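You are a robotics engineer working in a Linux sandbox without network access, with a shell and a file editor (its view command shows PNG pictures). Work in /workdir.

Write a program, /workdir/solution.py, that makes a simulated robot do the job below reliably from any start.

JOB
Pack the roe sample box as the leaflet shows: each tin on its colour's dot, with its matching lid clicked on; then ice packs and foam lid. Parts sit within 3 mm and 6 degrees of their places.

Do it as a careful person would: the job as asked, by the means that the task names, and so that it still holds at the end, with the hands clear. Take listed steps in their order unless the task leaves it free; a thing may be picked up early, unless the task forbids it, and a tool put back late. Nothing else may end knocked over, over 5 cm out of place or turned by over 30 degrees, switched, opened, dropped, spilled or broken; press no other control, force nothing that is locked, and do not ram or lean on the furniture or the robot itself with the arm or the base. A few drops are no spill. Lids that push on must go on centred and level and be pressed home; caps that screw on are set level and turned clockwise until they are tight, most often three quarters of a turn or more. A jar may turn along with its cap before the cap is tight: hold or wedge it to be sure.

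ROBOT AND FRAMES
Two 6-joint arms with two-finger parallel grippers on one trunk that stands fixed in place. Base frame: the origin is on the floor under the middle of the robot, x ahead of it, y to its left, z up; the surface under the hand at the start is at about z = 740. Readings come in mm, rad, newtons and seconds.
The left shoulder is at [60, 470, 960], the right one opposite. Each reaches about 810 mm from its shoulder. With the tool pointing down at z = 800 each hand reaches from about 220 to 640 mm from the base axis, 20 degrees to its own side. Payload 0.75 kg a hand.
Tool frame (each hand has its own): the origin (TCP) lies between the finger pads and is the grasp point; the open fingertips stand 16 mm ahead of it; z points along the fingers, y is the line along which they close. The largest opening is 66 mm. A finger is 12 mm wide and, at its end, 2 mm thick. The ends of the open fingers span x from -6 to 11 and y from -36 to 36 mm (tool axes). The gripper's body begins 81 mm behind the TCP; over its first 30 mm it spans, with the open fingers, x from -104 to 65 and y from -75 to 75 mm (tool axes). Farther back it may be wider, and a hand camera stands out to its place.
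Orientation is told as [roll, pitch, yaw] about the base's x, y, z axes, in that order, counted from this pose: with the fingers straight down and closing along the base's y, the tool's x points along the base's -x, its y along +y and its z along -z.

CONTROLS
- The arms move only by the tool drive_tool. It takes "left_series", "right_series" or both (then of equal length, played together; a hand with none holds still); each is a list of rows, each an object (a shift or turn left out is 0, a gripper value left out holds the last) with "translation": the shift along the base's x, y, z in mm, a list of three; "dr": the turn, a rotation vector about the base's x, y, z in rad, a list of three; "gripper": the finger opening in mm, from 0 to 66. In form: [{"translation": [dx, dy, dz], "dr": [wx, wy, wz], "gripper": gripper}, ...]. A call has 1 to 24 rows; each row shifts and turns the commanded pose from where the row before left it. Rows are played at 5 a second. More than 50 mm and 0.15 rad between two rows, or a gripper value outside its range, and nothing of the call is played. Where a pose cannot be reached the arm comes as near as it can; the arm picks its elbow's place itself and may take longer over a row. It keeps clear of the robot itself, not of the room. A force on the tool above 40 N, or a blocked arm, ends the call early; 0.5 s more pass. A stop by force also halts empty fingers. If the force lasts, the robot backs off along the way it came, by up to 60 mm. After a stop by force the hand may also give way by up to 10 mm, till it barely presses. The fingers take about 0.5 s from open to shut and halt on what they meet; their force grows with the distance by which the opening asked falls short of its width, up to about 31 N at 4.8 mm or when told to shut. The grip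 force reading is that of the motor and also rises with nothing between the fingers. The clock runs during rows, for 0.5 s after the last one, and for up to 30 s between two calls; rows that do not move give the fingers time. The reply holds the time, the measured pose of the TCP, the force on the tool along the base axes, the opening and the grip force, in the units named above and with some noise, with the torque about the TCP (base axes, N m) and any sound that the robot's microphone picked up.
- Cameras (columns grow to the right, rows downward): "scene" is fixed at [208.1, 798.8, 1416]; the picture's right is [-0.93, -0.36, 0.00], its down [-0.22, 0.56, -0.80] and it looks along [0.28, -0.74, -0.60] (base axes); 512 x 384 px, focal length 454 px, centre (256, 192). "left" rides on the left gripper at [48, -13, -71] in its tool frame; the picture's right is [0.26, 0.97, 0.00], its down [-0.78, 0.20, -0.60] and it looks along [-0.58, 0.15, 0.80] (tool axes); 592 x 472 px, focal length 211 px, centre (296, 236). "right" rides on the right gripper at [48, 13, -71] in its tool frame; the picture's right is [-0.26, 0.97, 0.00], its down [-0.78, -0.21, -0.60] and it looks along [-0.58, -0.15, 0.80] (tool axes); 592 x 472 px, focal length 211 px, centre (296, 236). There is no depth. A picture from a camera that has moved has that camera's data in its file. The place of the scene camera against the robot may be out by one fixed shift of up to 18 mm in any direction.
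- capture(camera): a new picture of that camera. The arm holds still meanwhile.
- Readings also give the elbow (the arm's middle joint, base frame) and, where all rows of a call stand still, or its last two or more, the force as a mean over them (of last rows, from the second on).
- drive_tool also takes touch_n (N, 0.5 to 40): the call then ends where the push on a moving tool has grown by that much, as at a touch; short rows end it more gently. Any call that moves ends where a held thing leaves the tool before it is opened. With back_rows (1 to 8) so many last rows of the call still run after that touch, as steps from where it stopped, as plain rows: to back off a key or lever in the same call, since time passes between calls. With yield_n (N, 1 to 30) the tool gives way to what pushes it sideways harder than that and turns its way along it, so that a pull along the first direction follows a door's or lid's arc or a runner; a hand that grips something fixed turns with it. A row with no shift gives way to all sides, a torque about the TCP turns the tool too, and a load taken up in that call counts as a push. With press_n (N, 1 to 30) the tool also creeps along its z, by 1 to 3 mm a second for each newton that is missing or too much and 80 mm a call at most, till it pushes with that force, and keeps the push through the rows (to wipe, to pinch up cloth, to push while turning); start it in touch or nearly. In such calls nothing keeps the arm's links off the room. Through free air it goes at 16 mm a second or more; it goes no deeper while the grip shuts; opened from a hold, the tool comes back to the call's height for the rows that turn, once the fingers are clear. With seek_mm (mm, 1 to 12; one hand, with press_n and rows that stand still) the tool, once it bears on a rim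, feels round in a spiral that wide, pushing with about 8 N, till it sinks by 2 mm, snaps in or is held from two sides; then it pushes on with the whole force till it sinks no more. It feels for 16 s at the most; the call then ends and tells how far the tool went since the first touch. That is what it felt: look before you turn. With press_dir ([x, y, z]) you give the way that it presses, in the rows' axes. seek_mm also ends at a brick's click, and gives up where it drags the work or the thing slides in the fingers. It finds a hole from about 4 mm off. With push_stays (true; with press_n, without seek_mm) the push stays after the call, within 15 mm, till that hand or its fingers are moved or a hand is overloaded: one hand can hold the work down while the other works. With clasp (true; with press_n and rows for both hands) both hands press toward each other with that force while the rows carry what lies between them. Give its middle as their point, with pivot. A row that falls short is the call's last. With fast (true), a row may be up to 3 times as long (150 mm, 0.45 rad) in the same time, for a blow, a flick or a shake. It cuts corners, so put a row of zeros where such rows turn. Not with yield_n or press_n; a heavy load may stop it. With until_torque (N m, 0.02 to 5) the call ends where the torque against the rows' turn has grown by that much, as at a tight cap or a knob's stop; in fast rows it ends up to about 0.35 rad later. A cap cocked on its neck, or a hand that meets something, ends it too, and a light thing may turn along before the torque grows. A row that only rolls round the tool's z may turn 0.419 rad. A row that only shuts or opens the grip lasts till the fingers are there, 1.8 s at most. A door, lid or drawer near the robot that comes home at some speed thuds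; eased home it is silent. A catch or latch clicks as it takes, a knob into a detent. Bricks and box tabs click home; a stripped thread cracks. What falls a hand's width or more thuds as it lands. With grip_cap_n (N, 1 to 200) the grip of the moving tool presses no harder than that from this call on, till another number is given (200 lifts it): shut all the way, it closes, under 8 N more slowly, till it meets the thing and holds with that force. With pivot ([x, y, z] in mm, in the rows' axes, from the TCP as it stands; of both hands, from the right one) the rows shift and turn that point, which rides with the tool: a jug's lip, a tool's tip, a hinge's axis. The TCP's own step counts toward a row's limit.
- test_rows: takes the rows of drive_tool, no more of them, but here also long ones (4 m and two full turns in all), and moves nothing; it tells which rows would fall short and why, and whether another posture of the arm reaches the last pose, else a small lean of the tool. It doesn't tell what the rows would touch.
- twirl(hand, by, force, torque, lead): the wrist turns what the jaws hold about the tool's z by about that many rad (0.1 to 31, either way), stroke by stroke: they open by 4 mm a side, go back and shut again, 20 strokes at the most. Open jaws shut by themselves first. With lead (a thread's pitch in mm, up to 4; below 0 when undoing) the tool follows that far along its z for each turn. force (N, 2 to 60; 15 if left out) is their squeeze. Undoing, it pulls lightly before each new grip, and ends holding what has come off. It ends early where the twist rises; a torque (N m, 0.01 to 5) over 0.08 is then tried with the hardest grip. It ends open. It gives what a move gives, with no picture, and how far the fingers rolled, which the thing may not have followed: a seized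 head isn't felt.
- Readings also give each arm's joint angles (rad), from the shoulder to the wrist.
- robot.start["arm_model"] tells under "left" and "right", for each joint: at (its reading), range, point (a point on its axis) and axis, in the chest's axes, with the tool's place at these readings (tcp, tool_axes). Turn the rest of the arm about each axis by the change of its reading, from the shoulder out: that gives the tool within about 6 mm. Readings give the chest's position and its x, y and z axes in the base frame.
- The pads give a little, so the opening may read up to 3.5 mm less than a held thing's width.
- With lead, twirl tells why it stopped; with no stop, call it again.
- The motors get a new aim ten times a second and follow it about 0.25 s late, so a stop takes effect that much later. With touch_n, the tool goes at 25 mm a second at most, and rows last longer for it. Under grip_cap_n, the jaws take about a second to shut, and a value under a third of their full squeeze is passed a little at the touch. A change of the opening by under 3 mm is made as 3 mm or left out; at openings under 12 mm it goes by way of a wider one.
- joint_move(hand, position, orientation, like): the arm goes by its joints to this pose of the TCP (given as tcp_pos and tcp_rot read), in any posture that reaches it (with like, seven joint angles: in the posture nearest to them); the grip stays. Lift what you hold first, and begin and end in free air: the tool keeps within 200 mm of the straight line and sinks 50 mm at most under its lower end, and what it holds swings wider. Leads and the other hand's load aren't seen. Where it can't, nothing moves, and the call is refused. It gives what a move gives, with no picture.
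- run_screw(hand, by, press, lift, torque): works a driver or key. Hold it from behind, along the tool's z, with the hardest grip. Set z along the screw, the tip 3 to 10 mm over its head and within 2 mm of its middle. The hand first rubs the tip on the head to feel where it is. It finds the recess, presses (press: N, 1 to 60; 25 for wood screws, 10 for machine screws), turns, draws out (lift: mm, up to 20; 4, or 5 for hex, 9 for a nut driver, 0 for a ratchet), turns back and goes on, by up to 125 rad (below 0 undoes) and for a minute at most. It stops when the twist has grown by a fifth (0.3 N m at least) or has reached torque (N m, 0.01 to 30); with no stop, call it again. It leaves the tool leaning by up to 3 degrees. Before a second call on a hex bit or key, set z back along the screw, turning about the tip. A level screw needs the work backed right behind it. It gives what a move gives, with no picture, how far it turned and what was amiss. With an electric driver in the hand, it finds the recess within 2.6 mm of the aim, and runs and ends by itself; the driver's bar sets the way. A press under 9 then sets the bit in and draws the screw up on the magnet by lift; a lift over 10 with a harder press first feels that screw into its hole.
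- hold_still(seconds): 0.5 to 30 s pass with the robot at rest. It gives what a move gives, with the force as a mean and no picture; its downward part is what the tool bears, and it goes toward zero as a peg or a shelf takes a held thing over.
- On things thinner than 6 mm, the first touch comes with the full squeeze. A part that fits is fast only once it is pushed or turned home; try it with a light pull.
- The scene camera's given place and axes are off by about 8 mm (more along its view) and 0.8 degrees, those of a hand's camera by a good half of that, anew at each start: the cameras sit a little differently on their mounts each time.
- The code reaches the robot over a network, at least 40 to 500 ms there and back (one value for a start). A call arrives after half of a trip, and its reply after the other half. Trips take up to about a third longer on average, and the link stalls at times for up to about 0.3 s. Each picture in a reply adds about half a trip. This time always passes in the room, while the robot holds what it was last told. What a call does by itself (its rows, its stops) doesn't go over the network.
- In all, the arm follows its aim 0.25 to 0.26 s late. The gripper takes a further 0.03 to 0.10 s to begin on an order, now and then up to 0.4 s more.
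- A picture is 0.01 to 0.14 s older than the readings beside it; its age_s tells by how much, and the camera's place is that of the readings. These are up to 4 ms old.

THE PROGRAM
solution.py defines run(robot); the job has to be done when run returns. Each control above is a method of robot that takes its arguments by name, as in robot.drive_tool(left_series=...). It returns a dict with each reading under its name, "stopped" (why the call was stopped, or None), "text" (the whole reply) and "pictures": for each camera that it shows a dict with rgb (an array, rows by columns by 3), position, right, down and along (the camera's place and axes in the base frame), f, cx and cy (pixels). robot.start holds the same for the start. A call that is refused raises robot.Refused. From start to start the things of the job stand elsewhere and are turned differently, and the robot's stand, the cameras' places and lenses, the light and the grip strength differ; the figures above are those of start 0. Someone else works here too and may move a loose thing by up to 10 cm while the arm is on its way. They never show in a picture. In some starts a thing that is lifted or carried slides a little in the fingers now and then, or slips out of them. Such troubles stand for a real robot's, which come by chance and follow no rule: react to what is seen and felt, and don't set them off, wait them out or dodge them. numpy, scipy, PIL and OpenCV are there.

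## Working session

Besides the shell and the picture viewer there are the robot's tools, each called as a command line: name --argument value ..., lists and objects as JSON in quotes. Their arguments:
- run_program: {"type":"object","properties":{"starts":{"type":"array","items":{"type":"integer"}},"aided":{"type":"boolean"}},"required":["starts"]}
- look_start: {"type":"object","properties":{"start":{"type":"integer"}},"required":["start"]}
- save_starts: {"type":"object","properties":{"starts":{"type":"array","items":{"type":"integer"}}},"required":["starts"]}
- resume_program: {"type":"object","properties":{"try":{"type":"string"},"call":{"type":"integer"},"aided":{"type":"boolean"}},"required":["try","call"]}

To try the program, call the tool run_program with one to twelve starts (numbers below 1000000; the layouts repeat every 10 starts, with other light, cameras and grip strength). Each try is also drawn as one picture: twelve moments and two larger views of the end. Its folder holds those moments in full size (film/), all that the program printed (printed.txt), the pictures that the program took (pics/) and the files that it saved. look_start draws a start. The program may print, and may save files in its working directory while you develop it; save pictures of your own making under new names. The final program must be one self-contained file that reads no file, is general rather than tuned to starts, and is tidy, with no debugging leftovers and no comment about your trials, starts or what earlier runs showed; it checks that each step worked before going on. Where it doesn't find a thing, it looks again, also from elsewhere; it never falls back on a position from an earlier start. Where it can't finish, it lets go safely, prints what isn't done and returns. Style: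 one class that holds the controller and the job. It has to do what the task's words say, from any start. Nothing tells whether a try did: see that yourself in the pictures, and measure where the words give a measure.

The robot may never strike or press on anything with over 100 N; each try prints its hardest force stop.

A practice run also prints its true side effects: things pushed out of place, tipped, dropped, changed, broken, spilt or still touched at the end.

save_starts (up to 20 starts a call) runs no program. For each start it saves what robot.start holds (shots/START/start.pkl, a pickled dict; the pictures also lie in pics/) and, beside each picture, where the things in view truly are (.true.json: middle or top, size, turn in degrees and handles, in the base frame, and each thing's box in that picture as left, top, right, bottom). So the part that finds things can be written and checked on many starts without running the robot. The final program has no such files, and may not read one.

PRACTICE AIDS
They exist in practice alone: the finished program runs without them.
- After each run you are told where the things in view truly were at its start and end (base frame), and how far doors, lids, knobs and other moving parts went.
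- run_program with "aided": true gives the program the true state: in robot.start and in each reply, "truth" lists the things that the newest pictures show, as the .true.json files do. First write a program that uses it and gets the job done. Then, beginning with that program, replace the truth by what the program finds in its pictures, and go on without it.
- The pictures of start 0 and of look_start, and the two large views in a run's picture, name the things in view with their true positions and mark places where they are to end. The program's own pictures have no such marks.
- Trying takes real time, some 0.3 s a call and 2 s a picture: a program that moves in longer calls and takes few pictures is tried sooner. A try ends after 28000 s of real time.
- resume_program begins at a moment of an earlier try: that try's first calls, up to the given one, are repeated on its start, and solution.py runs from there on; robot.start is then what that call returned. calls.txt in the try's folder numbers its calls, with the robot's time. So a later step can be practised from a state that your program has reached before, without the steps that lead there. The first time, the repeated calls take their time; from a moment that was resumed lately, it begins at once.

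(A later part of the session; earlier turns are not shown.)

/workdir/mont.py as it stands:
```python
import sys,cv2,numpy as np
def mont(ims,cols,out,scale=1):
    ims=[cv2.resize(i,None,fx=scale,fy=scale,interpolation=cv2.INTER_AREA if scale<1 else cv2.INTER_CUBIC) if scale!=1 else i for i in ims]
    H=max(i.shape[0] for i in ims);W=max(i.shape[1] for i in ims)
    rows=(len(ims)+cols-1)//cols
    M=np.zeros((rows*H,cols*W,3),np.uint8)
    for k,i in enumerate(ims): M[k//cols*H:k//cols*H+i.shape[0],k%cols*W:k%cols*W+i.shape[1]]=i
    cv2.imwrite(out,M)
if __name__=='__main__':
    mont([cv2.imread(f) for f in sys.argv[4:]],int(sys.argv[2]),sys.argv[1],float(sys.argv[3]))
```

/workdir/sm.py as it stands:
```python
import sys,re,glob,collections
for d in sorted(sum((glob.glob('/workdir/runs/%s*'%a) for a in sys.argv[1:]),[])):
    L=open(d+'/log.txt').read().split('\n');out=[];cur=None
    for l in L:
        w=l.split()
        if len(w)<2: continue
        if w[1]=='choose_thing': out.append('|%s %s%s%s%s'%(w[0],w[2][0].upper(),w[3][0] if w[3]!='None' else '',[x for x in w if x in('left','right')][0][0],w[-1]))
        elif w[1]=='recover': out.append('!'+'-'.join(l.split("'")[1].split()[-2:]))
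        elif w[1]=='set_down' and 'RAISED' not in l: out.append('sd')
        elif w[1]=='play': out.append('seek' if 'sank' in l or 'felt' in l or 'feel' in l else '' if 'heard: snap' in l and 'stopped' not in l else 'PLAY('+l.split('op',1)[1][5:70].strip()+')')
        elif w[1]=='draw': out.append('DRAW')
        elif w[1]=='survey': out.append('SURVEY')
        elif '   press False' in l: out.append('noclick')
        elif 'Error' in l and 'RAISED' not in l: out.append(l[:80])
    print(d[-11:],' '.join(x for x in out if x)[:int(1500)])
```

run_program --starts '[52,53,54,55,56,57,58,59,60,61]'

```text
start 52: the program ran to its end; ended at 1009 s after 689 calls; force stops 0; side effects: none; picture: runs/025_start52/film.png
truly, at the start (base frame, mm): orange roe tin middle [620.0, 255.0, 757.0], turned -94.0 degrees; orange roe tin middle [541.0, 172.0, 757.0], turned -134.0 degrees; black roe tin middle [466.0, 371.0, 757.0], turned -11.0 degrees; black roe tin middle [698.0, 242.0, 757.0], turned 52.0 degrees; yellow roe tin middle [534.0, 282.0, 757.0], turned 138.0 degrees; yellow roe tin middle [447.0, 177.0, 757.0], turned 24.0 degrees; small ice pack middle [308.0, -111.0, 760.0], turned -74.0 degrees; small ice pack middle [401.0, -167.0, 760.0], turned 112.0 degrees; foam box lid middle [482.0, -496.0, 762.0], turned -146.0 degrees; orange tin lid middle [364.0, 310.0, 746.0], turned -122.0 degrees; orange tin lid middle [383.0, 23.0, 746.0], turned -105.0 degrees; black tin lid middle [639.0, 405.0, 746.0], turned -14.0 degrees; black tin lid middle [330.0, 143.0, 746.0], turned 87.0 degrees; yellow tin lid middle [447.0, 465.0, 746.0], turned -172.0 degrees; yellow tin lid middle [448.0, 265.0, 746.0], turned -86.0 degrees; foam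 sample box middle [545.0, -50.0, 771.0], turned -90.0 degrees
truly, at the end (base frame, mm): orange roe tin middle [582.0, 22.0, 771.0], turned -140.0 degrees; orange roe tin middle [512.0, 22.0, 771.0], turned -119.0 degrees; black roe tin middle [512.0, -48.0, 771.0], turned -118.0 degrees; black roe tin middle [582.0, -48.0, 771.0], turned 6.0 degrees; yellow roe tin middle [581.0, -119.0, 771.0], turned -22.0 degrees; small ice pack middle [548.0, 73.0, 774.0], turned -180.0 degrees; foam box lid middle [548.0, -48.0, 817.0], turned 90.0 degrees; orange tin lid middle [582.0, 22.0, 784.0], turned 149.0 degrees; orange tin lid middle [512.0, 22.0, 784.0], turned -74.0 degrees; black tin lid middle [512.0, -48.0, 784.0], turned -30.0 degrees; black tin lid middle [582.0, -48.0, 784.0], turned 72.0 degrees; yellow tin lid middle [582.0, -118.0, 785.0], turned 68.0 degrees
689 done 15

start 53: the program ran to its end; ended at 864 s after 632 calls; force stops 0; side effects: none; picture: runs/025_start53/film.png
truly, at the start (base frame, mm): orange roe tin middle [567.0, 361.0, 757.0], turned -89.0 degrees; orange roe tin middle [643.0, 422.0, 757.0], turned -177.0 degrees; black roe tin middle [495.0, 331.0, 757.0], turned 146.0 degrees; black roe tin middle [731.0, 272.0, 757.0], turned -8.0 degrees; yellow roe tin middle [564.0, 471.0, 757.0], turned 108.0 degrees; yellow roe tin middle [301.0, 168.0, 757.0], turned -118.0 degrees; small ice pack middle [275.0, -104.0, 760.0], turned 105.0 degrees; small ice pack middle [623.0, 6.0, 760.0], turned -85.0 degrees; foam box lid middle [459.0, -408.0, 762.0], turned -131.0 degrees; orange tin lid middle [310.0, 293.0, 746.0], turned 178.0 degrees; orange tin lid middle [329.0, 63.0, 746.0], turned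 107.0 degrees; black tin lid middle [350.0, 421.0, 746.0], turned -12.0 degrees; black tin lid middle [400.0, 239.0, 746.0], turned -98.0 degrees; yellow tin lid middle [488.0, 207.0, 746.0], turned 84.0 degrees; yellow tin lid middle [403.0, 339.0, 746.0], turned -21.0 degrees; foam sample box middle [495.0, 0.0, 771.0], turned -90.0 degrees
truly, at the end (base frame, mm): orange roe tin middle [458.0, 71.0, 771.0], turned -104.0 degrees; orange roe tin middle [529.0, 71.0, 771.0], turned 140.0 degrees; black roe tin middle [458.0, 1.0, 771.0], turned 132.0 degrees; black roe tin middle [529.0, 0.0, 771.0], turned -38.0 degrees; yellow roe tin middle [528.0, -70.0, 771.0], turned -164.0 degrees; small ice pack middle [492.0, 122.0, 774.0], turned 0.0 degrees; foam box lid middle [492.0, 1.0, 817.0], turned 90.0 degrees; orange tin lid middle [529.0, 71.0, 784.0], turned -123.0 degrees; orange tin lid middle [458.0, 71.0, 784.0], turned 137.0 degrees; black tin lid middle [529.0, 0.0, 784.0], turned 33.0 degrees; black tin lid middle [458.0, 0.0, 785.0], turned -64.0 degrees; yellow tin lid middle [528.0, -70.0, 784.0], turned 130.0 degrees
632 done 15

start 54: the program ran to its end; ended at 1168 s after 846 calls; force stops 0; side effects: none; picture: runs/025_start54/film.png
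truly, at the start (base frame, mm): orange roe tin middle [379.0, 84.0, 757.0], turned -77.0 degrees; orange roe tin middle [514.0, -76.0, 757.0], turned -81.0 degrees; black roe tin middle [589.0, 115.0, 757.0], turned -47.0 degrees; black roe tin middle [647.0, -255.0, 757.0], turned -20.0 degrees; yellow roe tin middle [281.0, 15.0, 757.0], turned 66.0 degrees; yellow roe tin middle [512.0, 206.0, 757.0], turned -132.0 degrees; small ice pack middle [337.0, -240.0, 760.0], turned -93.0 degrees; small ice pack middle [324.0, -401.0, 760.0], turned 39.0 degrees; foam box lid middle [386.0, -681.0, 762.0], turned -80.0 degrees; orange tin lid middle [360.0, 231.0, 746.0], turned 153.0 degrees; orange tin lid middle [276.0, -226.0, 746.0], turned -164.0 degrees; black tin lid middle [575.0, 19.0, 746.0], turned 25.0 degrees; black tin lid middle [291.0, -112.0, 746.0], turned 61.0 degrees; yellow tin lid middle [243.0, 112.0, 746.0], turned -52.0 degrees; yellow tin lid middle [383.0, -19.0, 746.0], turned 120.0 degrees; foam sample box middle [495.0, -300.0, 771.0], turned -90.0 degrees
truly, at the end (base frame, mm): orange roe tin middle [531.0, -228.0, 771.0], turned -111.0 degrees; black roe tin middle [531.0, -299.0, 771.0], turned -19.0 degrees; small ice pack middle [497.0, -176.0, 774.0], turned -180.0 degrees; small ice pack middle [496.0, -420.0, 774.0], turned 0.0 degrees; foam box lid middle [484.0, -305.0, 824.0], turned 89.0 degrees; orange tin lid middle [531.0, -228.0, 784.0], turned 76.0 degrees; orange tin lid middle [462.0, -229.0, 785.0], turned -149.0 degrees; black tin lid middle [531.0, -299.0, 784.0], turned -60.0 degrees; black tin lid middle [461.0, -298.0, 784.0], turned 31.0 degrees; yellow tin lid middle [463.0, -368.0, 785.0], turned -35.0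 degrees; yellow tin lid middle [531.0, -368.0, 784.0], turned 76.0 degrees; foam sample box middle [497.0, -298.0, 771.0], turned -90.0 degrees
846 done 15

start 55: the program ran to its end; ended at 1489 s after 795 calls; force stops 1, the hardest at 40 N; side effects: none; picture: runs/025_start55/film.png
truly, at the start (base frame, mm): orange roe tin middle [554.0, 190.0, 757.0], turned -128.0 degrees; orange roe tin middle [552.0, 105.0, 757.0], turned 6.0 degrees; black roe tin middle [715.0, 213.0, 757.0], turned 118.0 degrees; black roe tin middle [633.0, 108.0, 757.0], turned -57.0 degrees; yellow roe tin middle [638.0, 297.0, 757.0], turned -99.0 degrees; yellow roe tin middle [553.0, 304.0, 757.0], turned -24.0 degrees; small ice pack middle [318.0, -94.0, 760.0], turned -83.0 degrees; small ice pack middle [397.0, -162.0, 760.0], turned 93.0 degrees; foam box lid middle [510.0, -538.0, 762.0], turned 159.0 degrees; orange tin lid middle [338.0, 179.0, 746.0], turned 107.0 degrees; orange tin lid middle [458.0, 73.0, 746.0], turned -51.0 degrees; black tin lid middle [446.0, 325.0, 746.0], turned 176.0 degrees; black tin lid middle [333.0, 31.0, 746.0], turned -32.0 degrees; yellow tin lid middle [355.0, 309.0, 746.0], turned -107.0 degrees; yellow tin lid middle [443.0, 161.0, 746.0], turned -14.0 degrees; foam sample box middle [545.0, -150.0, 771.0], turned -90.0 degrees
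truly, at the end (base frame, mm): black roe tin middle [579.0, -151.0, 771.0], turned 104.0 degrees; yellow roe tin middle [581.0, -220.0, 771.0], turned -93.0 degrees; small ice pack middle [545.0, -273.0, 774.0], turned -180.0 degrees; small ice pack middle [544.0, -28.0, 774.0], turned 0.0 degrees; foam box lid middle [546.0, -151.0, 816.0], turned -90.0 degrees; orange tin lid middle [579.0, -81.0, 784.0], turned 33.0 degrees; orange tin lid middle [509.0, -80.0, 784.0], turned 38.0 degrees; black tin lid middle [579.0, -151.0, 784.0], turned 118.0 degrees; black tin lid middle [510.0, -150.0, 784.0], turned -77.0 degrees; yellow tin lid middle [581.0, -220.0, 785.0], turned -115.0 degrees; yellow tin lid middle [511.0, -220.0, 784.0], turned -59.0 degrees; foam sample box middle [545.0, -150.0, 771.0], turned -90.0 degrees
795 done 15

start 56: the program ran to its end; ended at 1176 s after 724 calls; force stops 0; side effects: none; picture: runs/025_start56/film.png
truly, at the start (base frame, mm): orange roe tin middle [352.0, 313.0, 757.0], turned 54.0 degrees; orange roe tin middle [463.0, 479.0, 757.0], turned -164.0 degrees; black roe tin middle [505.0, 383.0, 757.0], turned -14.0 degrees; black roe tin middle [645.0, 216.0, 757.0], turned -13.0 degrees; yellow roe tin middle [617.0, 328.0, 757.0], turned 94.0 degrees; yellow roe tin middle [551.0, 197.0, 757.0], turned -143.0 degrees; small ice pack middle [376.0, -35.0, 760.0], turned 170.0 degrees; small ice pack middle [378.0, -162.0, 760.0], turned -107.0 degrees; foam box lid middle [536.0, -350.0, 762.0], turned 5.0 degrees; orange tin lid middle [397.0, 49.0, 746.0], turned 47.0 degrees; orange tin lid middle [388.0, 156.0, 746.0], turned 31.0 degrees; black tin lid middle [591.0, 417.0,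 746.0], turned -34.0 degrees; black tin lid middle [481.0, 294.0, 746.0], turned 150.0 degrees; yellow tin lid middle [344.0, 466.0, 746.0], turned 43.0 degrees; yellow tin lid middle [746.0, 256.0, 746.0], turned -66.0 degrees; foam sample box middle [545.0, -50.0, 771.0], turned -90.0 degrees
truly, at the end (base frame, mm): orange roe tin middle [578.0, 21.0, 771.0], turned -37.0 degrees; orange roe tin middle [508.0, 20.0, 771.0], turned 137.0 degrees; black roe tin middle [508.0, -49.0, 771.0], turned -105.0 degrees; black roe tin middle [579.0, -49.0, 771.0], turned -58.0 degrees; yellow roe tin middle [578.0, -120.0, 771.0], turned 49.0 degrees; small ice pack middle [542.0, 73.0, 774.0], turned -180.0 degrees; foam box lid middle [543.0, -50.0, 817.0], turned 90.0 degrees; orange tin lid middle [508.0, 20.0, 784.0], turned 62.0 degrees; orange tin lid middle [578.0, 21.0, 784.0], turned 120.0 degrees; black tin lid middle [508.0, -49.0, 785.0], turned -109.0 degrees; black tin lid middle [579.0, -49.0, 784.0], turned -148.0 degrees; yellow tin lid middle [578.0, -120.0, 785.0], turned 159.0 degrees
724 done 15

start 57: the program ran to its end; ended at 947 s after 673 calls; force stops 0; side effects: none; picture: runs/025_start57/film.png
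truly, at the start (base frame, mm): orange roe tin middle [537.0, 337.0, 757.0], turned -99.0 degrees; orange roe tin middle [578.0, 252.0, 757.0], turned 177.0 degrees; black roe tin middle [504.0, 166.0, 757.0], turned -141.0 degrees; black roe tin middle [678.0, 144.0, 757.0], turned -114.0 degrees; yellow roe tin middle [638.0, 327.0, 757.0], turned -164.0 degrees; yellow roe tin middle [424.0, 468.0, 757.0], turned -125.0 degrees; small ice pack middle [319.0, 120.0, 760.0], turned 176.0 degrees; small ice pack middle [320.0, -68.0, 760.0], turned 79.0 degrees; foam box lid middle [449.0, -442.0, 762.0], turned 123.0 degrees; orange tin lid middle [375.0, 260.0, 746.0], turned 103.0 degrees; orange tin lid middle [425.0, 181.0, 746.0], turned -9.0 degrees; black tin lid middle [457.0, 338.0, 746.0], turned -83.0 degrees; black tin lid middle [287.0, 196.0, 746.0], turned -51.0 degrees; yellow tin lid middle [303.0, 374.0, 746.0], turned -180.0 degrees; yellow tin lid middle [575.0, 423.0, 746.0], turned 135.0 degrees; foam sample box middle [495.0, -50.0, 771.0], turned -90.0 degrees
truly, at the end (base frame, mm): orange roe tin middle [531.0, 19.0, 771.0], turned -160.0 degrees; orange roe tin middle [461.0, 18.0, 771.0], turned 177.0 degrees; black roe tin middle [531.0, -50.0, 771.0], turned -110.0 degrees; black roe tin middle [461.0, -51.0, 771.0], turned -175.0 degrees; yellow roe tin middle [531.0, -121.0, 771.0], turned 128.0 degrees; small ice pack middle [497.0, 70.0, 774.0], turned -180.0 degrees; foam box lid middle [497.0, -51.0, 817.0], turned 90.0 degrees; orange tin lid middle [531.0, 19.0, 784.0], turned 163.0 degrees; orange tin lid middle [461.0, 18.0, 784.0], turned 21.0 degrees; black tin lid middle [531.0, -50.0, 785.0], turned -23.0 degrees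; black tin lid middle [461.0, -51.0, 784.0], turned 64.0 degrees; yellow tin lid middle [531.0, -121.0, 784.0], turned 16.0 degrees
673 done 15

start 58: the program ran to its end; ended at 1205 s after 836 calls; force stops 0; side effects: none; picture: runs/025_start58/film.png
truly, at the start (base frame, mm): orange roe tin middle [649.0, 222.0, 757.0], turned 165.0 degrees; orange roe tin middle [421.0, 380.0, 757.0], turned -79.0 degrees; black roe tin middle [771.0, 311.0, 757.0], turned 139.0 degrees; black roe tin middle [516.0, 199.0, 757.0], turned -163.0 degrees; yellow roe tin middle [676.0, 299.0, 757.0], turned 73.0 degrees; yellow roe tin middle [373.0, 301.0, 757.0], turned -89.0 degrees; small ice pack middle [274.0, -95.0, 760.0], turned 88.0 degrees; small ice pack middle [367.0, -79.0, 760.0], turned 93.0 degrees; foam box lid middle [526.0, -467.0, 762.0], turned -84.0 degrees; orange tin lid middle [343.0, 143.0, 746.0], turned 123.0 degrees; orange tin lid middle [511.0, 116.0, 746.0], turned -59.0 degrees; black tin lid middle [295.0, 397.0, 746.0], turned 80.0 degrees; black tin lid middle [291.0, 31.0, 746.0], turned 47.0 degrees; yellow tin lid middle [294.0, 226.0, 746.0], turned -83.0 degrees; yellow tin lid middle [560.0, 276.0, 746.0], turned 179.0 degrees; foam sample box middle [495.0, -100.0, 771.0], turned -90.0 degrees
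truly, at the end (base frame, mm): orange roe tin middle [531.0, -30.0, 771.0], turned 136.0 degrees; orange roe tin middle [461.0, -29.0, 771.0], turned -43.0 degrees; black roe tin middle [461.0, -99.0, 771.0], turned -54.0 degrees; black roe tin middle [531.0, -100.0, 771.0], turned 105.0 degrees; yellow roe tin middle [530.0, -169.0, 771.0], turned 139.0 degrees; small ice pack middle [496.0, 23.0, 774.0], turned 179.0 degrees; foam box lid middle [496.0, -99.0, 817.0], turned 90.0 degrees; orange tin lid middle [531.0, -30.0, 784.0], turned 106.0 degrees; orange tin lid middle [461.0, -29.0, 784.0], turned -28.0 degrees; black tin lid middle [531.0, -100.0, 784.0], turned 95.0 degrees; black tin lid middle [461.0, -99.0, 784.0], turned 17.0 degrees; yellow tin lid middle [531.0, -169.0, 785.0], turned -68.0 degrees
836 done 15

start 59: the program ran to its end; ended at 1132 s after 777 calls; force stops 0; side effects: none; picture: runs/025_start59/film.png
truly, at the start (base frame, mm): orange roe tin middle [435.0, 111.0, 757.0], turned -158.0 degrees; orange roe tin middle [637.0, 232.0, 757.0], turned -116.0 degrees; black roe tin middle [699.0, 350.0, 757.0], turned -59.0 degrees; black roe tin middle [603.0, 98.0, 757.0], turned 178.0 degrees; yellow roe tin middle [423.0, 319.0, 757.0], turned 157.0 degrees; yellow roe tin middle [675.0, 75.0, 757.0], turned -161.0 degrees; small ice pack middle [361.0, -97.0, 760.0], turned -166.0 degrees; small ice pack middle [365.0, -285.0, 760.0], turned -159.0 degrees; foam box lid middle [527.0, -529.0, 762.0], turned 162.0 degrees; orange tin lid middle [354.0, 3.0, 746.0], turned -60.0 degrees; orange tin lid middle [361.0, 200.0, 746.0], turned 10.0 degrees; black tin lid middle [457.0, 230.0, 746.0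], turned -132.0 degrees; black tin lid middle [341.0, 84.0, 746.0], turned -5.0 degrees; yellow tin lid middle [338.0, 348.0, 746.0], turned -58.0 degrees; yellow tin lid middle [521.0, 85.0, 746.0], turned 0.0 degrees; foam sample box middle [545.0, -150.0, 771.0], turned -90.0 degrees
truly, at the end (base frame, mm): black roe tin middle [581.0, -152.0, 771.0], turned -88.0 degrees; yellow roe tin middle [582.0, -221.0, 771.0], turned 125.0 degrees; small ice pack middle [545.0, -30.0, 774.0], turned -180.0 degrees; small ice pack middle [546.0, -273.0, 774.0], turned -180.0 degrees; foam box lid middle [547.0, -151.0, 817.0], turned -90.0 degrees; orange tin lid middle [510.0, -82.0, 784.0], turned -106.0 degrees; orange tin lid middle [581.0, -81.0, 784.0], turned -21.0 degrees; black tin lid middle [511.0, -151.0, 785.0], turned 169.0 degrees; black tin lid middle [581.0, -152.0, 784.0], turned -33.0 degrees; yellow tin lid middle [582.0, -221.0, 785.0], turned -179.0 degrees; yellow tin lid middle [511.0, -222.0, 785.0], turned -61.0 degrees; foam sample box middle [546.0, -151.0, 771.0], turned -90.0 degrees
777 done 15

start 60: the program ran to its end; ended at 1452 s after 896 calls; force stops 0; side effects: none; picture: runs/025_start60/film.png
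truly, at the start (base frame, mm): orange roe tin middle [610.0, 222.0, 757.0], turned -104.0 degrees; orange roe tin middle [347.0, -46.0, 757.0], turned 19.0 degrees; black roe tin middle [517.0, 229.0, 757.0], turned 9.0 degrees; black roe tin middle [571.0, 125.0, 757.0], turned -61.0 degrees; yellow roe tin middle [627.0, 323.0, 757.0], turned 77.0 degrees; yellow roe tin middle [294.0, 214.0, 757.0], turned -66.0 degrees; small ice pack middle [431.0, 148.0, 760.0], turned -162.0 degrees; small ice pack middle [316.0, -174.0, 760.0], turned -153.0 degrees; foam box lid middle [527.0, -493.0, 762.0], turned -19.0 degrees; orange tin lid middle [480.0, 311.0, 746.0], turned 82.0 degrees; orange tin lid middle [640.0, 421.0, 746.0], turned 80.0 degrees; black tin lid middle [383.0, 262.0, 746.0], turned 75.0 degrees; black tin lid middle [265.0, -90.0, 746.0], turned -14.0 degrees; yellow tin lid middle [307.0, 79.0, 746.0], turned 115.0 degrees; yellow tin lid middle [400.0, 353.0, 746.0], turned -64.0 degrees; foam sample box middle [495.0, -100.0, 771.0], turned -90.0 degrees
truly, at the end (base frame, mm): black roe tin middle [462.0, -98.0, 771.0], turned -36.0 degrees; black roe tin middle [531.0, -98.0, 771.0], turned -92.0 degrees; yellow roe tin middle [461.0, -168.0, 771.0], turned 19.0 degrees; yellow roe tin middle [532.0, -168.0, 771.0], turned 179.0 degrees; small ice pack middle [439.0, 144.0, 750.0], turned -163.0 degrees; small ice pack middle [497.0, -220.0, 774.0], turned 180.0 degrees; foam box lid middle [527.0, -493.0, 762.0], turned -19.0 degrees; orange tin lid middle [532.0, -28.0, 784.0], turned -8.0 degrees; orange tin lid middle [462.0, -28.0, 784.0], turned 80.0 degrees; black tin lid middle [531.0, -98.0, 784.0], turned 77.0 degrees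; black tin lid middle [462.0, -97.0, 785.0], turned -102.0 degrees; yellow tin lid middle [461.0, -168.0, 784.0], turned 86.0 degrees; yellow tin lid middle [532.0, -168.0, 784.0], turned -169.0 degrees
Not packed: ice pack, foam lid (none was found within reach)
896 done 13

start 61: the program ran to its end; ended at 1265 s after 700 calls; force stops 1, the hardest at 40 N; side effects: none; picture: runs/025_start61/film.png
truly, at the start (base frame, mm): orange roe tin middle [572.0, 336.0, 757.0], turned 36.0 degrees; orange roe tin middle [504.0, 61.0, 757.0], turned 20.0 degrees; black roe tin middle [404.0, 102.0, 757.0], turned 63.0 degrees; black roe tin middle [649.0, 134.0, 757.0], turned 111.0 degrees; yellow roe tin middle [462.0, 242.0, 757.0], turned 40.0 degrees; yellow roe tin middle [296.0, -46.0, 757.0], turned -145.0 degrees; small ice pack middle [323.0, -147.0, 760.0], turned -169.0 degrees; small ice pack middle [317.0, -228.0, 760.0], turned -26.0 degrees; foam box lid middle [447.0, -585.0, 762.0], turned 19.0 degrees; orange tin lid middle [274.0, 302.0, 746.0], turned 173.0 degrees; orange tin lid middle [726.0, 253.0, 746.0], turned -35.0 degrees; black tin lid middle [312.0, 210.0, 746.0], turned 11.0 degrees; black tin lid middle [301.0, 88.0, 746.0], turned -60.0 degrees; yellow tin lid middle [477.0, 371.0, 746.0], turned 169.0 degrees; yellow tin lid middle [546.0, 171.0, 746.0], turned 146.0 degrees; foam sample box middle [495.0, -150.0, 771.0], turned -90.0 degrees
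truly, at the end (base frame, mm): black roe tin middle [532.0, -148.0, 771.0], turned 32.0 degrees; yellow roe tin middle [532.0, -217.0, 771.0], turned -21.0 degrees; small ice pack middle [497.0, -270.0, 774.0], turned -180.0 degrees; small ice pack middle [497.0, -26.0, 774.0], turned -180.0 degrees; foam box lid middle [498.0, -148.0, 817.0], turned 90.0 degrees; orange tin lid middle [462.0, -78.0, 784.0], turned -102.0 degrees; black tin lid middle [461.0, -147.0, 784.0], turned 40.0 degrees; black tin lid middle [532.0, -148.0, 785.0], turned -104.0 degrees; yellow tin lid middle [532.0, -217.0, 784.0], turned 96.0 degrees; yellow tin lid middle [462.0, -217.0, 784.0], turned 87.0 degrees; foam sample box middle [497.0, -148.0, 771.0], turned -90.0 degrees
700 done 15
```

```bash
cd /workdir && python3 sm.py 025 | cut -c1-900; echo; awk '$1>=740' runs/025_start54/log.txt | cut -c1-210 | tail -75
```

```text
025_start52 SURVEY |77 Tol20 |106 Tol35 |135 Tbl45 seek |166 Tyl15 sd |186 Tyr15 |216 Tyl15 sd |236 Tyr30 |266 Tbl15 sd |286 Tbr20 |315 Lol25 |352 Lbr35 |391 Lol40 |429 Lbl30 |465 Lyl15 sd |486 Lyr15 |523 Lyl15 sd |545 Lyr25 |581 Pr15 |616 Pl30 seek |649 Cr40
025_start53 SURVEY |78 Tol10 |108 Tol25 |136 Tbl20 |164 Tyr35 |195 Tbl35 |224 Tyl25 seek |257 Lol15 |294 Lol25 |331 Lbl20 |366 Lbl30 |407 Lyl45 |445 Lyl30 seek |484 Pr10 |516 Pl38 DRAW |540 Pl25 sd |562 Pl15 |592 Cr40
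025_start54 SURVEY |79 Tyr5 |110 Tor15 |140 Tbr25 |168 Tor25 |197 Tyl15 sd |218 Tyr0 |248 Tbl25 sd |270 Tbr0 |300 Lbr0 |336 Lyr10 !been-seen |350 Lyr5 |388 Lor0 |424 Lyr30 |461 Lbr45 !go-in !the-fingers !the-fingers sd |503 Lbr5 |539 Lol15 sd |561 Lor5 |599 Pr0 !sit-well |658 Pr0 seek !sit-well |724 Cr5 !sit-well !round-it !round-it !round-it !round-it
025_start55 SURVEY |78 Tol20 sd !the-fingers |99 Tol20 sd |119 Tor15 |148 Tyl20 sd |167 Tyr10 |197 Tyl15 sd |216 Tyr15 !the-fingers |268 Tol20 sd |287 Tor30 |317 Tbl30 sd |335 Tbr10 |365 Tbl35 sd |383 Tbr20 |412 Lbr15 |448 Lor45 |484 Lor50 |523 Lyl15 sd PLAY(stopped in row 1 (left hand): the force on the tool passed its li) |544 Lyr10 |582 Lbl15 sd |603 Lbr25 |641 Lyl15 sd |663 Lyr15 |700 Pr0 |730 Pr25 |760 Cr20
025_start56 SURVEY |77 Tol20 |105 Tol40 |134 Tyl20 sd |154 Tyr25 |185 Tyl20 sd |205 Tyr20 |236 Tbl15 sd |256 Tbr25 !go-in |304 Tbl45 |334 Lol25 |370 Lol40 |405 Lbl35 |442 Lbl45 |480 Lyl15 sd |503 Lyr15 |541 Lyl45 sd |564 Lyr30 |602 Pr15 |632 Pl25 sd |656 Pl25 |688 Cr25
025_start57 SURVEY |77 Tol20 |106 Tol30 |134 Tbl40 |162 Tbl50 seek |194 Tyl20 sd |214 Tyr10 |246 Tyl15 sd |267 Tyr15 |296 Lol20 |335 Lol30 |372 Lbl40 |412 Lbl35 |451 Lyl15 sd |471 Lyr10 |508 Lyl15 sd |529 Lyr15 |567 Pr5 |597 Pl20 |628 Cr35
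025_start58 SURVEY |77 Tol35 |105 Tol20 !been-seen |118 Tol20 |148 Tbl15 sd |168 Tbr25 |198 Tyl15 sd |220 Tyr20 |251 Tyl25 sd |272 Tyr20 |302 Tbl50 sd |324 Tbr20 |355 Lbr10 |391 Lor35 |426 Lol30 |463 Lyl15 sd |484 Lyr5 |522 Lyl15 sd |544 Lyr15 |582 Lbl15 sd |605 Lbr20 |643 Pr0 |675 Pl20 |709 Cr20 !the-fingers !the-fingers !the-fingers !the-fingers sd |769 Cr20 !sit-well
025_start59 SURVEY |78 Tor35 |108 Tyl15 sd |129 Tyr25 |159 Tol25 sd |180 Tor25 |211 Tbl25 sd |232 Tbr30 |263 Tbl30 sd |283 Tbr25 seek |314 Tyl45 sd |337 Tyr0 |367 Lor20 |404 Lbr25 |440 Lyl20 sd |462 Lyr5 |501 Lbl15 sd |524 Lbr10 |561 Lol15 sd |583 Lor30 |623 Lyl15 sd |644 Lyr15 |681 Pr5 |711 Pr25 |742 Cr20
025_start60 SURVEY |77 Tor15 |106 Tol35 !go-in |153 Tyr45 !go-in seek |204 Tyl20 sd |225 Tyr5 |255 Tbl15 sd |276 Tbr10 |307 Tbl25 sd |327 Tbr20 !go-in |374 Lyr20 !sit-well !the-fingers !the-fingers sd |428 Lyr5 |465 Lbr10 |501 Lol30 |538 Lol40 |575 Lbl50 sd |596 Lbr20 |635 Lyl15 sd |657 Lyr10 |695 Pr0 |727 Pl25 !the-fingers !it-fell !it-fell !it-fell SURVEY SURVEY
025_start61 SURVEY |78 Tyr0 |108 Tbr30 |136 Tol45 |168 Tol15 sd |187 Tor10 |216 Tyl15 sd |236 Tyr5 |266 Tbl30 sd |286 Tbr0 !been-seen |301 Tbr0 |330 Lbr20 |364 Lol40 |403 Lbr45 |441 Lol30 |481 Lyl20 sd |502 Lyr5 |541 Lyl15 sd PLAY(stopped in row 1 (left hand): the force on the tool passed its li) |563 Lyr5 |602 Pr0 |632 Pr25 |665 Cr10

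741   lower True [-0.7 -0.1  0.9 -0.3  0.2 -0.5] F[ 2. -2.  5.] op55.7  
742   pick held [-4.5  0.  45.2] op 25.2
742 insert cover [0. 0.] right
746   align False box 0.00/0 cont 0.00/0 held 0.89/48 rel(rad,tan,z) [ 0.7 10.7 53.3] lean 1.1 yaw 0.3 inhand [-4.7 -0.6 45. ] 
748   align False box 0.00/0 cont 0.00/0 held 0.93/51 rel(rad,tan,z) [ 1.4  9.3 37.5] lean 0.5 yaw 0.2 inhand [-4.8 -0.6 45.2] 
749   sink [ 0.9  0.9 -0.4  0.6  0.1  0. ] F[2. 1. 5.] op25.2  
750   sink [-0.6 -0.2  0.4  0.6  0.1 -0.1] F[2. 1. 4.] op25.2  
751   sink [-0.3  0.8  0.4  0.6  0.1 -0.1] F[1. 2. 4.] op25.2  
752   align False box 0.00/0 cont 0.00/0 held 0.98/54 rel(rad,tan,z) [-1.2  3.8 17.6] lean 0.8 yaw -0.1 inhand [-5.  -0.1 45.8] 
753   sink [-0.6  0.7 -1.1  0.7  0.5 -0.1] F[-1. -1.  4.] op25.2  
754   sink [ 0.7 -0.3  0.1  0.7  0.5 -0.1] F[-1. -1.  4.] op25.2  
755   sink [0.8 0.6 0.6 0.8 0.2 0. ] F[2. 2. 3.] op25.2  
756   align False box 0.00/0 cont 0.00/0 held 0.98/53 rel(rad,tan,z) [-0.3  0.1  8.3] lean 0.7 yaw 0.0 inhand [-5.1 -0.  45.8] 
757   sink [ 2.7  0.9  3.9  0.9 -0.1  0.2] F[-0.  1. 10.] op25.4  
758   sink [ 2.9  0.8  1.5  1.  -0.4  0.4] F[ 3.  1. 11.] op25.7  
759   sink [ 0.5  0.   1.3  1.  -0.5  0. ] F[ 3.  1. 10.] op25.4  
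759   insert True
762   sight_seated box 0.00/0 top 1.00/78 [-0.7  1.7  5.4 -1.   1.8 -0.1] 
764   sight_seated box 0.00/0 top 1.00/87 [-0.6  1.6  5.3 -1.   1.7 -0.1] 
766   sight_seated box 0.00/0 top 1.00/94 [-0.5  1.4  5.3 -1.1  1.8 -0. ] 
771   lower True [-1.1  0.  -0.8 -0.2 -0.2 -0.3] F[-9. -3.  1.] op55.2  
772 recover RuntimeError('it did not sit well')
772 insert cover [0. 0.] right
774   align False box 0.00/0 cont 0.00/0 held 0.76/42 rel(rad,tan,z) [-0.3 14.2 51.9] lean 2.9 yaw 0.0 inhand [-6.3  0.4 44.8] 
776   align False box 0.00/0 cont 0.00/0 held 0.85/46 rel(rad,tan,z) [ 1.3  8.2 41.6] lean 0.3 yaw 0.3 inhand [-6.4  0.5 45. ] 
778   align False box 0.00/0 cont 0.00/0 held 0.89/49 rel(rad,tan,z) [ 0.8  7.2 35.9] lean 0.1 yaw 0.2 inhand [-6.4  0.3 44.8] 
779   sink [ 0.9  0.6 -0.9 -0.  -0.1  0.1] F[1. 1. 4.] op25.2  
780   sink [ 0.   0.8  0.1 -0.  -0.1  0.1] F[3. 2. 4.] op25.2  
781   sink [-0.1 -0.5  1.   0.  -0.2 -0. ] F[2. 1. 5.] op25.2  
782   align False box 0.00/0 cont 0.00/0 held 0.96/53 rel(rad,tan,z) [-1.3  0.7 18.6] lean 0.1 yaw -0.0 inhand [-6.4  0.3 44.8] 
783   sink [-0.5  0.4 -0.9 -0.1  0.1  0.1] F[-2. -0.  4.] op25.2  
784   sink [ 1.2 -0.3  1.5 -0.1 -0.2 -0.1] F[2. 1. 4.] op25.2  
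785   sink [ 1.5  0.3 -0.7 -0.1 -0.2  0. ] F[2. 1. 5.] op25.2  
786   align False box 0.00/0 cont 0.00/0 held 0.98/54 rel(rad,tan,z) [-0.1 -0.9  7.3] lean 1.1 yaw 0.0 inhand [-7.3  0.2 44.6] 
787   sink [ 2.5  1.3  5.8  1.2 -0.6  0.3] F[ 1.  1. 13.] op25.2  
788   sink [ 3.   1.4  2.4  1.4 -1.   0.5] F[ 3.  2. 15.] op25.4  
789   sink [ 0.5  0.2  2.3  1.5 -1.3  0. ] F[ 5.  2. 19.] op25.7  
789   insert True
793   sight_seated box 0.00/0 top 0.82/71 [-1.4 -5.5 -3.1 -1.6  4.1  2.2] 
795   sight_seated box 0.00/0 top 0.45/43 None 
797   sight_seated box 0.00/0 top 0.78/80 [-1.4 -6.2 -2.9 -1.8  3.6  1.8] 
803   lower False [ 1.4  1.1  5.   0.6 -1.3  0.3] F[ 5.  4. 20.] op55.0  
803 recover RuntimeError('the fingers did not get round it')
805   sight_seated box 0.00/0 top 0.82/68 [-1.3 -4.5 -2.5 -1.4  3.7  2.2] 
807   sight_seated box 0.00/0 top 0.45/42 None 
809   sight_seated box 0.00/0 top 0.77/78 [-1.2 -6.  -3.1 -1.7  3.3  1.7] 
816   lower False [ 2.3  1.   3.   0.6 -1.5  0.4] F[ 6.  3. 20.] op55.0  
816 recover RuntimeError('the fingers did not get round it')
818   sight_seated box 0.00/0 top 0.52/43 None 
820   sight_seated box 0.00/0 top 0.79/73 [-0.6 -5.7 -4.5 -1.8  2.3  1.2] 
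822   sight_seated box 0.00/0 top 0.76/78 [-0.4 -5.1 -3.7 -1.7  1.7  0.8] 
829   lower False [ 1.4  1.5  3.5  0.9 -1.1  0.5] F[ 1.  4. 22.] op55.2  
829 recover RuntimeError('the fingers did not get round it')
831   sight_seated box 0.00/0 top 0.52/44 None 
833   sight_seated box 0.00/0 top 0.59/55 None 
835   sight_seated box 0.00/0 top 0.77/78 [-0.  -4.9 -4.3 -1.2  0.8  0.4] 
841   lower False [ 4.   1.9  4.2  0.4 -1.3  0.4] F[ 4.  3. 19.] op55.2  
841 recover RuntimeError('the fingers did not get round it')
843   sight_seated box 0.00/0 top 0.81/66 [-0.4 -2.5 -2.5 -0.8  1.7  0.7] 
845   sight_seated box 0.00/0 top 0.80/74 [-0.2 -4.1 -3.8 -0.9  1.8  0.5] 
```

View /workdir/runs/025_start54/film.png

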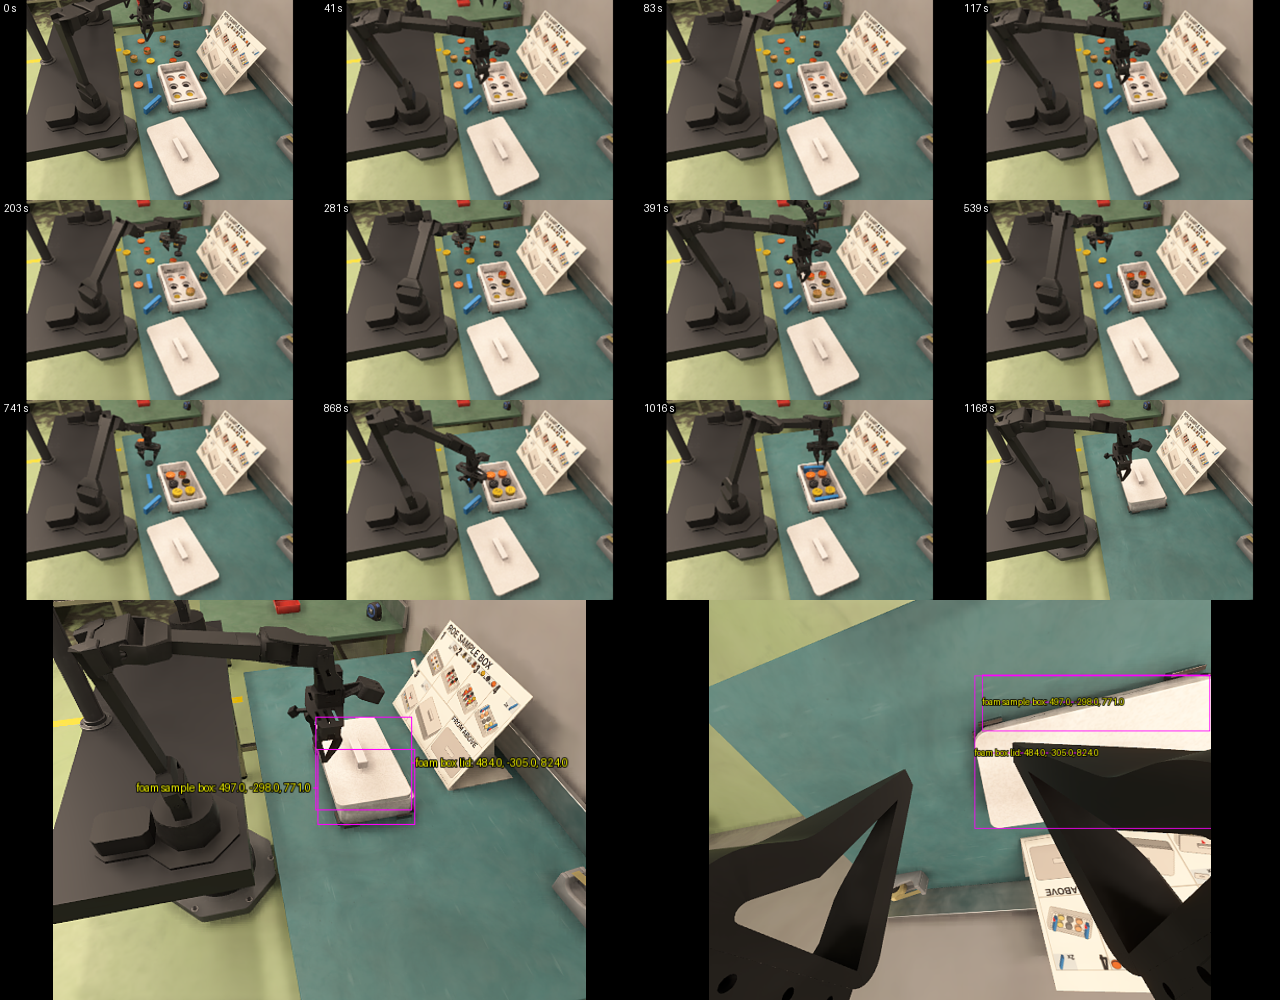

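```bash
cd /workdir && awk '$1>=596 && $1<=742' runs/025_start54/log.txt | grep -v ' sink ' | cut -c1-200
```

```text
596   creep [-2.2 -0.4 28.5] F[ 8.  4. 17.] op0.0  
597   play F[11.  6. 24.] op0.0  heard: snap
597   creep [-2.8 -0.7 28.1] F[11.  6. 24.] op0.0  heard: snap
598   creep [-2.5 -0.6 28.7] F[-11.  -5.   5.] op0.0  
599   press clicked
599 pick 
599   choose_thing pack None [ 325. -405.] right cost 2.6 tilt 0
599 approach right hold 0 op 44 cost 2.6
602   learn pack 0.93/82/1.00 sur 0.7 step [-1.6  3.6 -0.7  0.  -0.  -0.8]
604   learn pack 0.94/83/1.00 sur 0.1 step [ 0.7  0.   0.   0.  -0.  -0.1]
607   learn pack 0.98/101/0.92 sur 0.6 step [-0.1  0.   0.2  0.2  0.1  0. ]
610   lower True [ 0.4  0.5  0.7  0.2 -0.4 -0.2] F[2. 0. 5.] op43.9  
611   pick held [ 0.6 -0.  47.2] op 19.2
611 insert pack [122.   0.] right
614   align True box 0.81/22 cont 0.78/119 held 0.80/76 rel(rad,tan,z) [14.8 12.6 58.6] lean 1.0 yaw -0.1 inhand [-3.8 -0.9 49.5] 
616   align True box 0.95/18 cont 0.56/73 held 0.81/78 rel(rad,tan,z) [ 4.6  8.6 40. ] lean 0.9 yaw -0.0 inhand [-4.6 -0.9 49.6] 
620   align True box 1.00/22 cont 0.55/52 held 0.83/79 rel(rad,tan,z) [ 0.5  2.8 22.7] lean 1.0 yaw -0.2 inhand [-4.3 -1.1 49.6] 
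624   align True box 1.00/21 cont 0.68/46 held 0.83/79 rel(rad,tan,z) [ 1.3  0.7 13.9] lean 0.9 yaw -0.1 inhand [-4.3 -1.  49.5] 
626   insert True
629   sight_seated box 1.00/23 top 0.89/78 [-0.1 -5.5  4.7 -4.9 -0.3 -0. ] 
631   sight_seated box 0.82/27 top 0.91/80 [ 0.9 -4.6  3.6 -4.4 -1.8  0.1] 
633   sight_seated box 0.68/30 top 0.95/84 [ 0.1 -4.4  2.4 -3.8 -0.5  0.2] 
639   lower True [ 1.4  0.9  0.8 -0.1 -0.4 -0.1] F[3. 1. 5.] op25.2  
640 recover RuntimeError('it did not sit well')
640 insert pack [122.   0.] right
643   align True box 0.78/21 cont 0.74/121 held 0.84/77 rel(rad,tan,z) [ 7.9 11.4 62.9] lean 3.7 yaw 0.6 inhand [-2.3 -0.3 48.7] 
645   align True box 1.00/18 cont 0.55/69 held 0.71/65 rel(rad,tan,z) [ 2.2  8.7 39.1] lean 0.9 yaw -0.2 inhand [-2.2 -0.3 48.3] 
649   align False box 1.00/15 cont 0.45/45 held 0.82/74 rel(rad,tan,z) [-0.6  4.1 24.4] lean 0.9 yaw -0.4 inhand [-1.8 -0.1 48.7] 
653   align True box 1.00/20 cont 0.76/45 held 0.90/82 rel(rad,tan,z) [-0.7  0.1 12.3] lean 1.0 yaw -0.5 inhand [-2.1 -0.3 48.6] 
655   insert True
658   sight_seated box 1.00/23 top 0.95/84 [ 0.4 -0.8 -0.9  0.5 -0.5 -0.5] 
658 pick 
658   choose_thing pack None [ 338. -243.] right cost 2.9 tilt 0
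658 approach right hold 0 op 44 cost 2.9
661   learn pack 0.90/79/1.00 sur 1.2 step [ 0.3  1.9 -1.2 -0.1  0.   0.2]
663   learn pack 0.77/86/1.00 sur 0.6 step [-0.2 -0.3 -0.3  0.   0.2  0.1]
666   learn pack 0.80/85/0.95 sur 0.7 step [-0.1  0.1  0.   0.1  0.2  0. ]
669   lower True [ 0.3 -0.7  0.4  0.1 -0.1  0.2] F[2. 2. 4.] op43.9  
670   pick held [-0.6  0.  47.1] op 19.2
670 insert pack [-122.    0.] right
673   align True box 0.96/45 cont 0.81/141 held 0.80/76 rel(rad,tan,z) [ 11.8 -17.7  57.6] lean 1.5 yaw -0.1 inhand [-6.  -0.7 50.3] 
675   align True box 0.88/36 cont 0.89/115 held 0.80/77 rel(rad,tan,z) [-1.7 -9.8 35.7] lean 0.7 yaw 0.0 inhand [-6.2 -0.9 49.7] 
679   align True box 0.97/34 cont 0.80/81 held 0.70/67 rel(rad,tan,z) [ 0.6 -2.8 23.7] lean 1.1 yaw -0.4 inhand [-5.4 -0.3 49.1] 
683   align True box 1.00/25 cont 0.78/69 held 0.77/72 rel(rad,tan,z) [-0.   0.1 11.3] lean 0.9 yaw -0.3 inhand [-5.6 -0.1 49. ] 
686   play F[-2. -1.  1.] op19.2 stopped in row 3 (right hand): it sank and bears again, or is held from two sides; the com 
687   insert True
690   sight_seated box 0.90/28 top 0.88/77 [-0.9 -4.   3.8 -5.   0.1 -0. ] 
692   sight_seated box 0.95/40 top 0.91/80 [-0.1 -3.6  3.3 -4.9 -0.9  0. ] 
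694   sight_seated box 1.00/63 top 0.86/76 [-0.5 -3.8  2.7 -3.6 -0.1 -0. ] 
699   lower True [-1.   0.2  0.4  0.2 -0.4  0. ] F[3. 2. 4.] op25.2  
700 recover RuntimeError('it did not sit well')
700 insert pack [-122.    0.] right
703   align True box 0.91/51 cont 0.81/132 held 0.73/66 rel(rad,tan,z) [  5.6 -13.   58.1] lean 2.8 yaw 0.8 inhand [-7.1 -0.7 50.4] 
705   align True box 0.88/43 cont 0.90/114 held 0.64/56 rel(rad,tan,z) [ 1.7 -8.  35.2] lean 0.5 yaw 0.7 inhand [-7.1 -0.4 50.1] 
707   align True box 0.80/41 cont 0.87/114 held 0.70/63 rel(rad,tan,z) [ 0.9 -8.3 41.2] lean 0.2 yaw -0.5 inhand [-7.2 -0.6 50.6] 
709   align True box 0.80/39 cont 0.89/123 held 0.64/58 rel(rad,tan,z) [ 1.1 -5.6 43.8] lean 1.4 yaw -0.3 inhand [-6.5  0.  49.3] 
711   align True box 0.84/41 cont 0.82/121 held 0.65/60 rel(rad,tan,z) [ 2.8 -8.2 39.7] lean 1.1 yaw 0.5 inhand [-7.  -0.8 50.3] 
715   align True box 0.82/31 cont 0.86/92 held 0.64/56 rel(rad,tan,z) [ 0.1 -1.9 25.3] lean 2.2 yaw 0.8 inhand [-7.3 -0.1 50.1] 
719   align True box 0.88/22 cont 0.85/75 held 0.60/52 rel(rad,tan,z) [-2.4  2.3 14.6] lean 1.8 yaw 0.4 inhand [-6.5  0.1 49.3] 
721   insert True
724   sight_seated box 0.84/31 top 0.87/45 [-0.1 -1.6 -0.4 -2.1  0.2  1. ] 
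724 pick 
724   choose_thing cover None [ 380. -682.] right cost 1.3 tilt 5
729 approach right hold 5 op 56 cost 1.3
733   learn cover 1.00/94/0.51 sur 0.4 step [ 4.8  1.  -0.  -0.1  0.1 -0.1]
735   learn cover 1.00/85/0.46 sur 0.3 step [ 0.2 -0.3  0.1 -0.   0.1 -0. ]
738   learn cover 1.00/76/0.41 sur 0.3 step [ 0.   0.1 -0.1 -0.   0.1  0. ]
741   lower True [-0.7 -0.1  0.9 -0.3  0.2 -0.5] F[ 2. -2.  5.] op55.7  
742   pick held [-4.5  0.  45.2] op 25.2
742 insert cover [0. 0.] right
```

```bash
cd /workdir && cat u3.py rec.py cl.py
```

```text
from u2 import *
def show(R,n,kinds):
    im=None
    for kind in kinds:
        try: v,o=R.get(n,kind)
        except ValueError: continue
        if im is None: im=np.ascontiguousarray(np.clip(v.rgb[...,::-1],0,255).astype(np.uint8));cv2.putText(im,str(n),(4,20),0,.7,(255,0,255),2)
        if hasattr(o,'pixels'):
            for p,k in zip(o.pixels,o.good): cv2.circle(im,tuple(p.round().astype(int).tolist()),2 if kind=='box' else 1,(0,200,0) if k else (0,0,255),-1)
    return im
if __name__=='__main__':
    ims=[];R=None
    for a in sys.argv[1:]:
        if '_' in a: R=Run(a)
        else:
            n=max(f[0] for f in R.fits if f[0]<=int(a));ims.append(show(R,n,{f[1] for f in R.fits if f[0]==n}))
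    mont(ims,2,'v/a.png',1)
import pickle,sys,cv2,numpy as np,glob
from mont import mont
def load(d):
    d=glob.glob('/workdir/runs/%s*'%d)[0] if not d.startswith('/') else d
    f=open(d+'/calls.pkl','rb');out=[('start',{},pickle.load(f))]
    while True:
        try: n,k,r=pickle.load(f)
        except Exception: return out
        for p in r['pictures'].values(): p['rgb']=cv2.imdecode(p['rgb'],1)
        out.append((n,k,r))
if __name__=='__main__':
    C=load(sys.argv[1]);ims=[]
    for n in map(int,sys.argv[4:]):
        while C[n][0]!='capture': n-=1
        im=np.ascontiguousarray(list(C[n][2]['pictures'].values())[0]['rgb'][:340,60:520,::-1] if sys.argv[3][0]=='c' else list(C[n][2]['pictures'].values())[0]['rgb'][...,::-1]);cv2.putText(im,str(n),(4,20),0,.7,(255,0,255),2);ims.append(im)
    mont(ims,int(sys.argv[2]),'/workdir/v/a.png',float(sys.argv[3].lstrip('c')))
import sys,pickle,glob,numpy as np
f=open(glob.glob('/workdir/runs/%s*'%sys.argv[1])[0]+'/calls.pkl','rb');pickle.load(f);a,b=int(sys.argv[2]),int(sys.argv[3])
for i in range(1,b+1):
    n,k,r=pickle.load(f)
    if i<a: continue
    if n=='capture': print(i,n,k);continue
    h=[x for x in('left','right') if x+'_series' in k][0];R=k[h+'_series']
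    print(i,h,len(R),'sum',np.sum([x.get('translation',[0,0,0]) for x in R],0).round(),{x:y for x,y in k.items() if 'series' not in x},'t',r['time'],r[h+'_tcp_pos'],'op',r[h+'_opening'],r[h+'_grip_force'],'F',r[h+'_wrist_force'],r['stopped'],[l for l in r['text'].split('\n') if 'heard' in l])
```

```bash
cd /workdir && export OMP_NUM_THREADS=1 && python3 u3.py 025_start54 607 614 624 629 756 762
```

```text
(no output)
```

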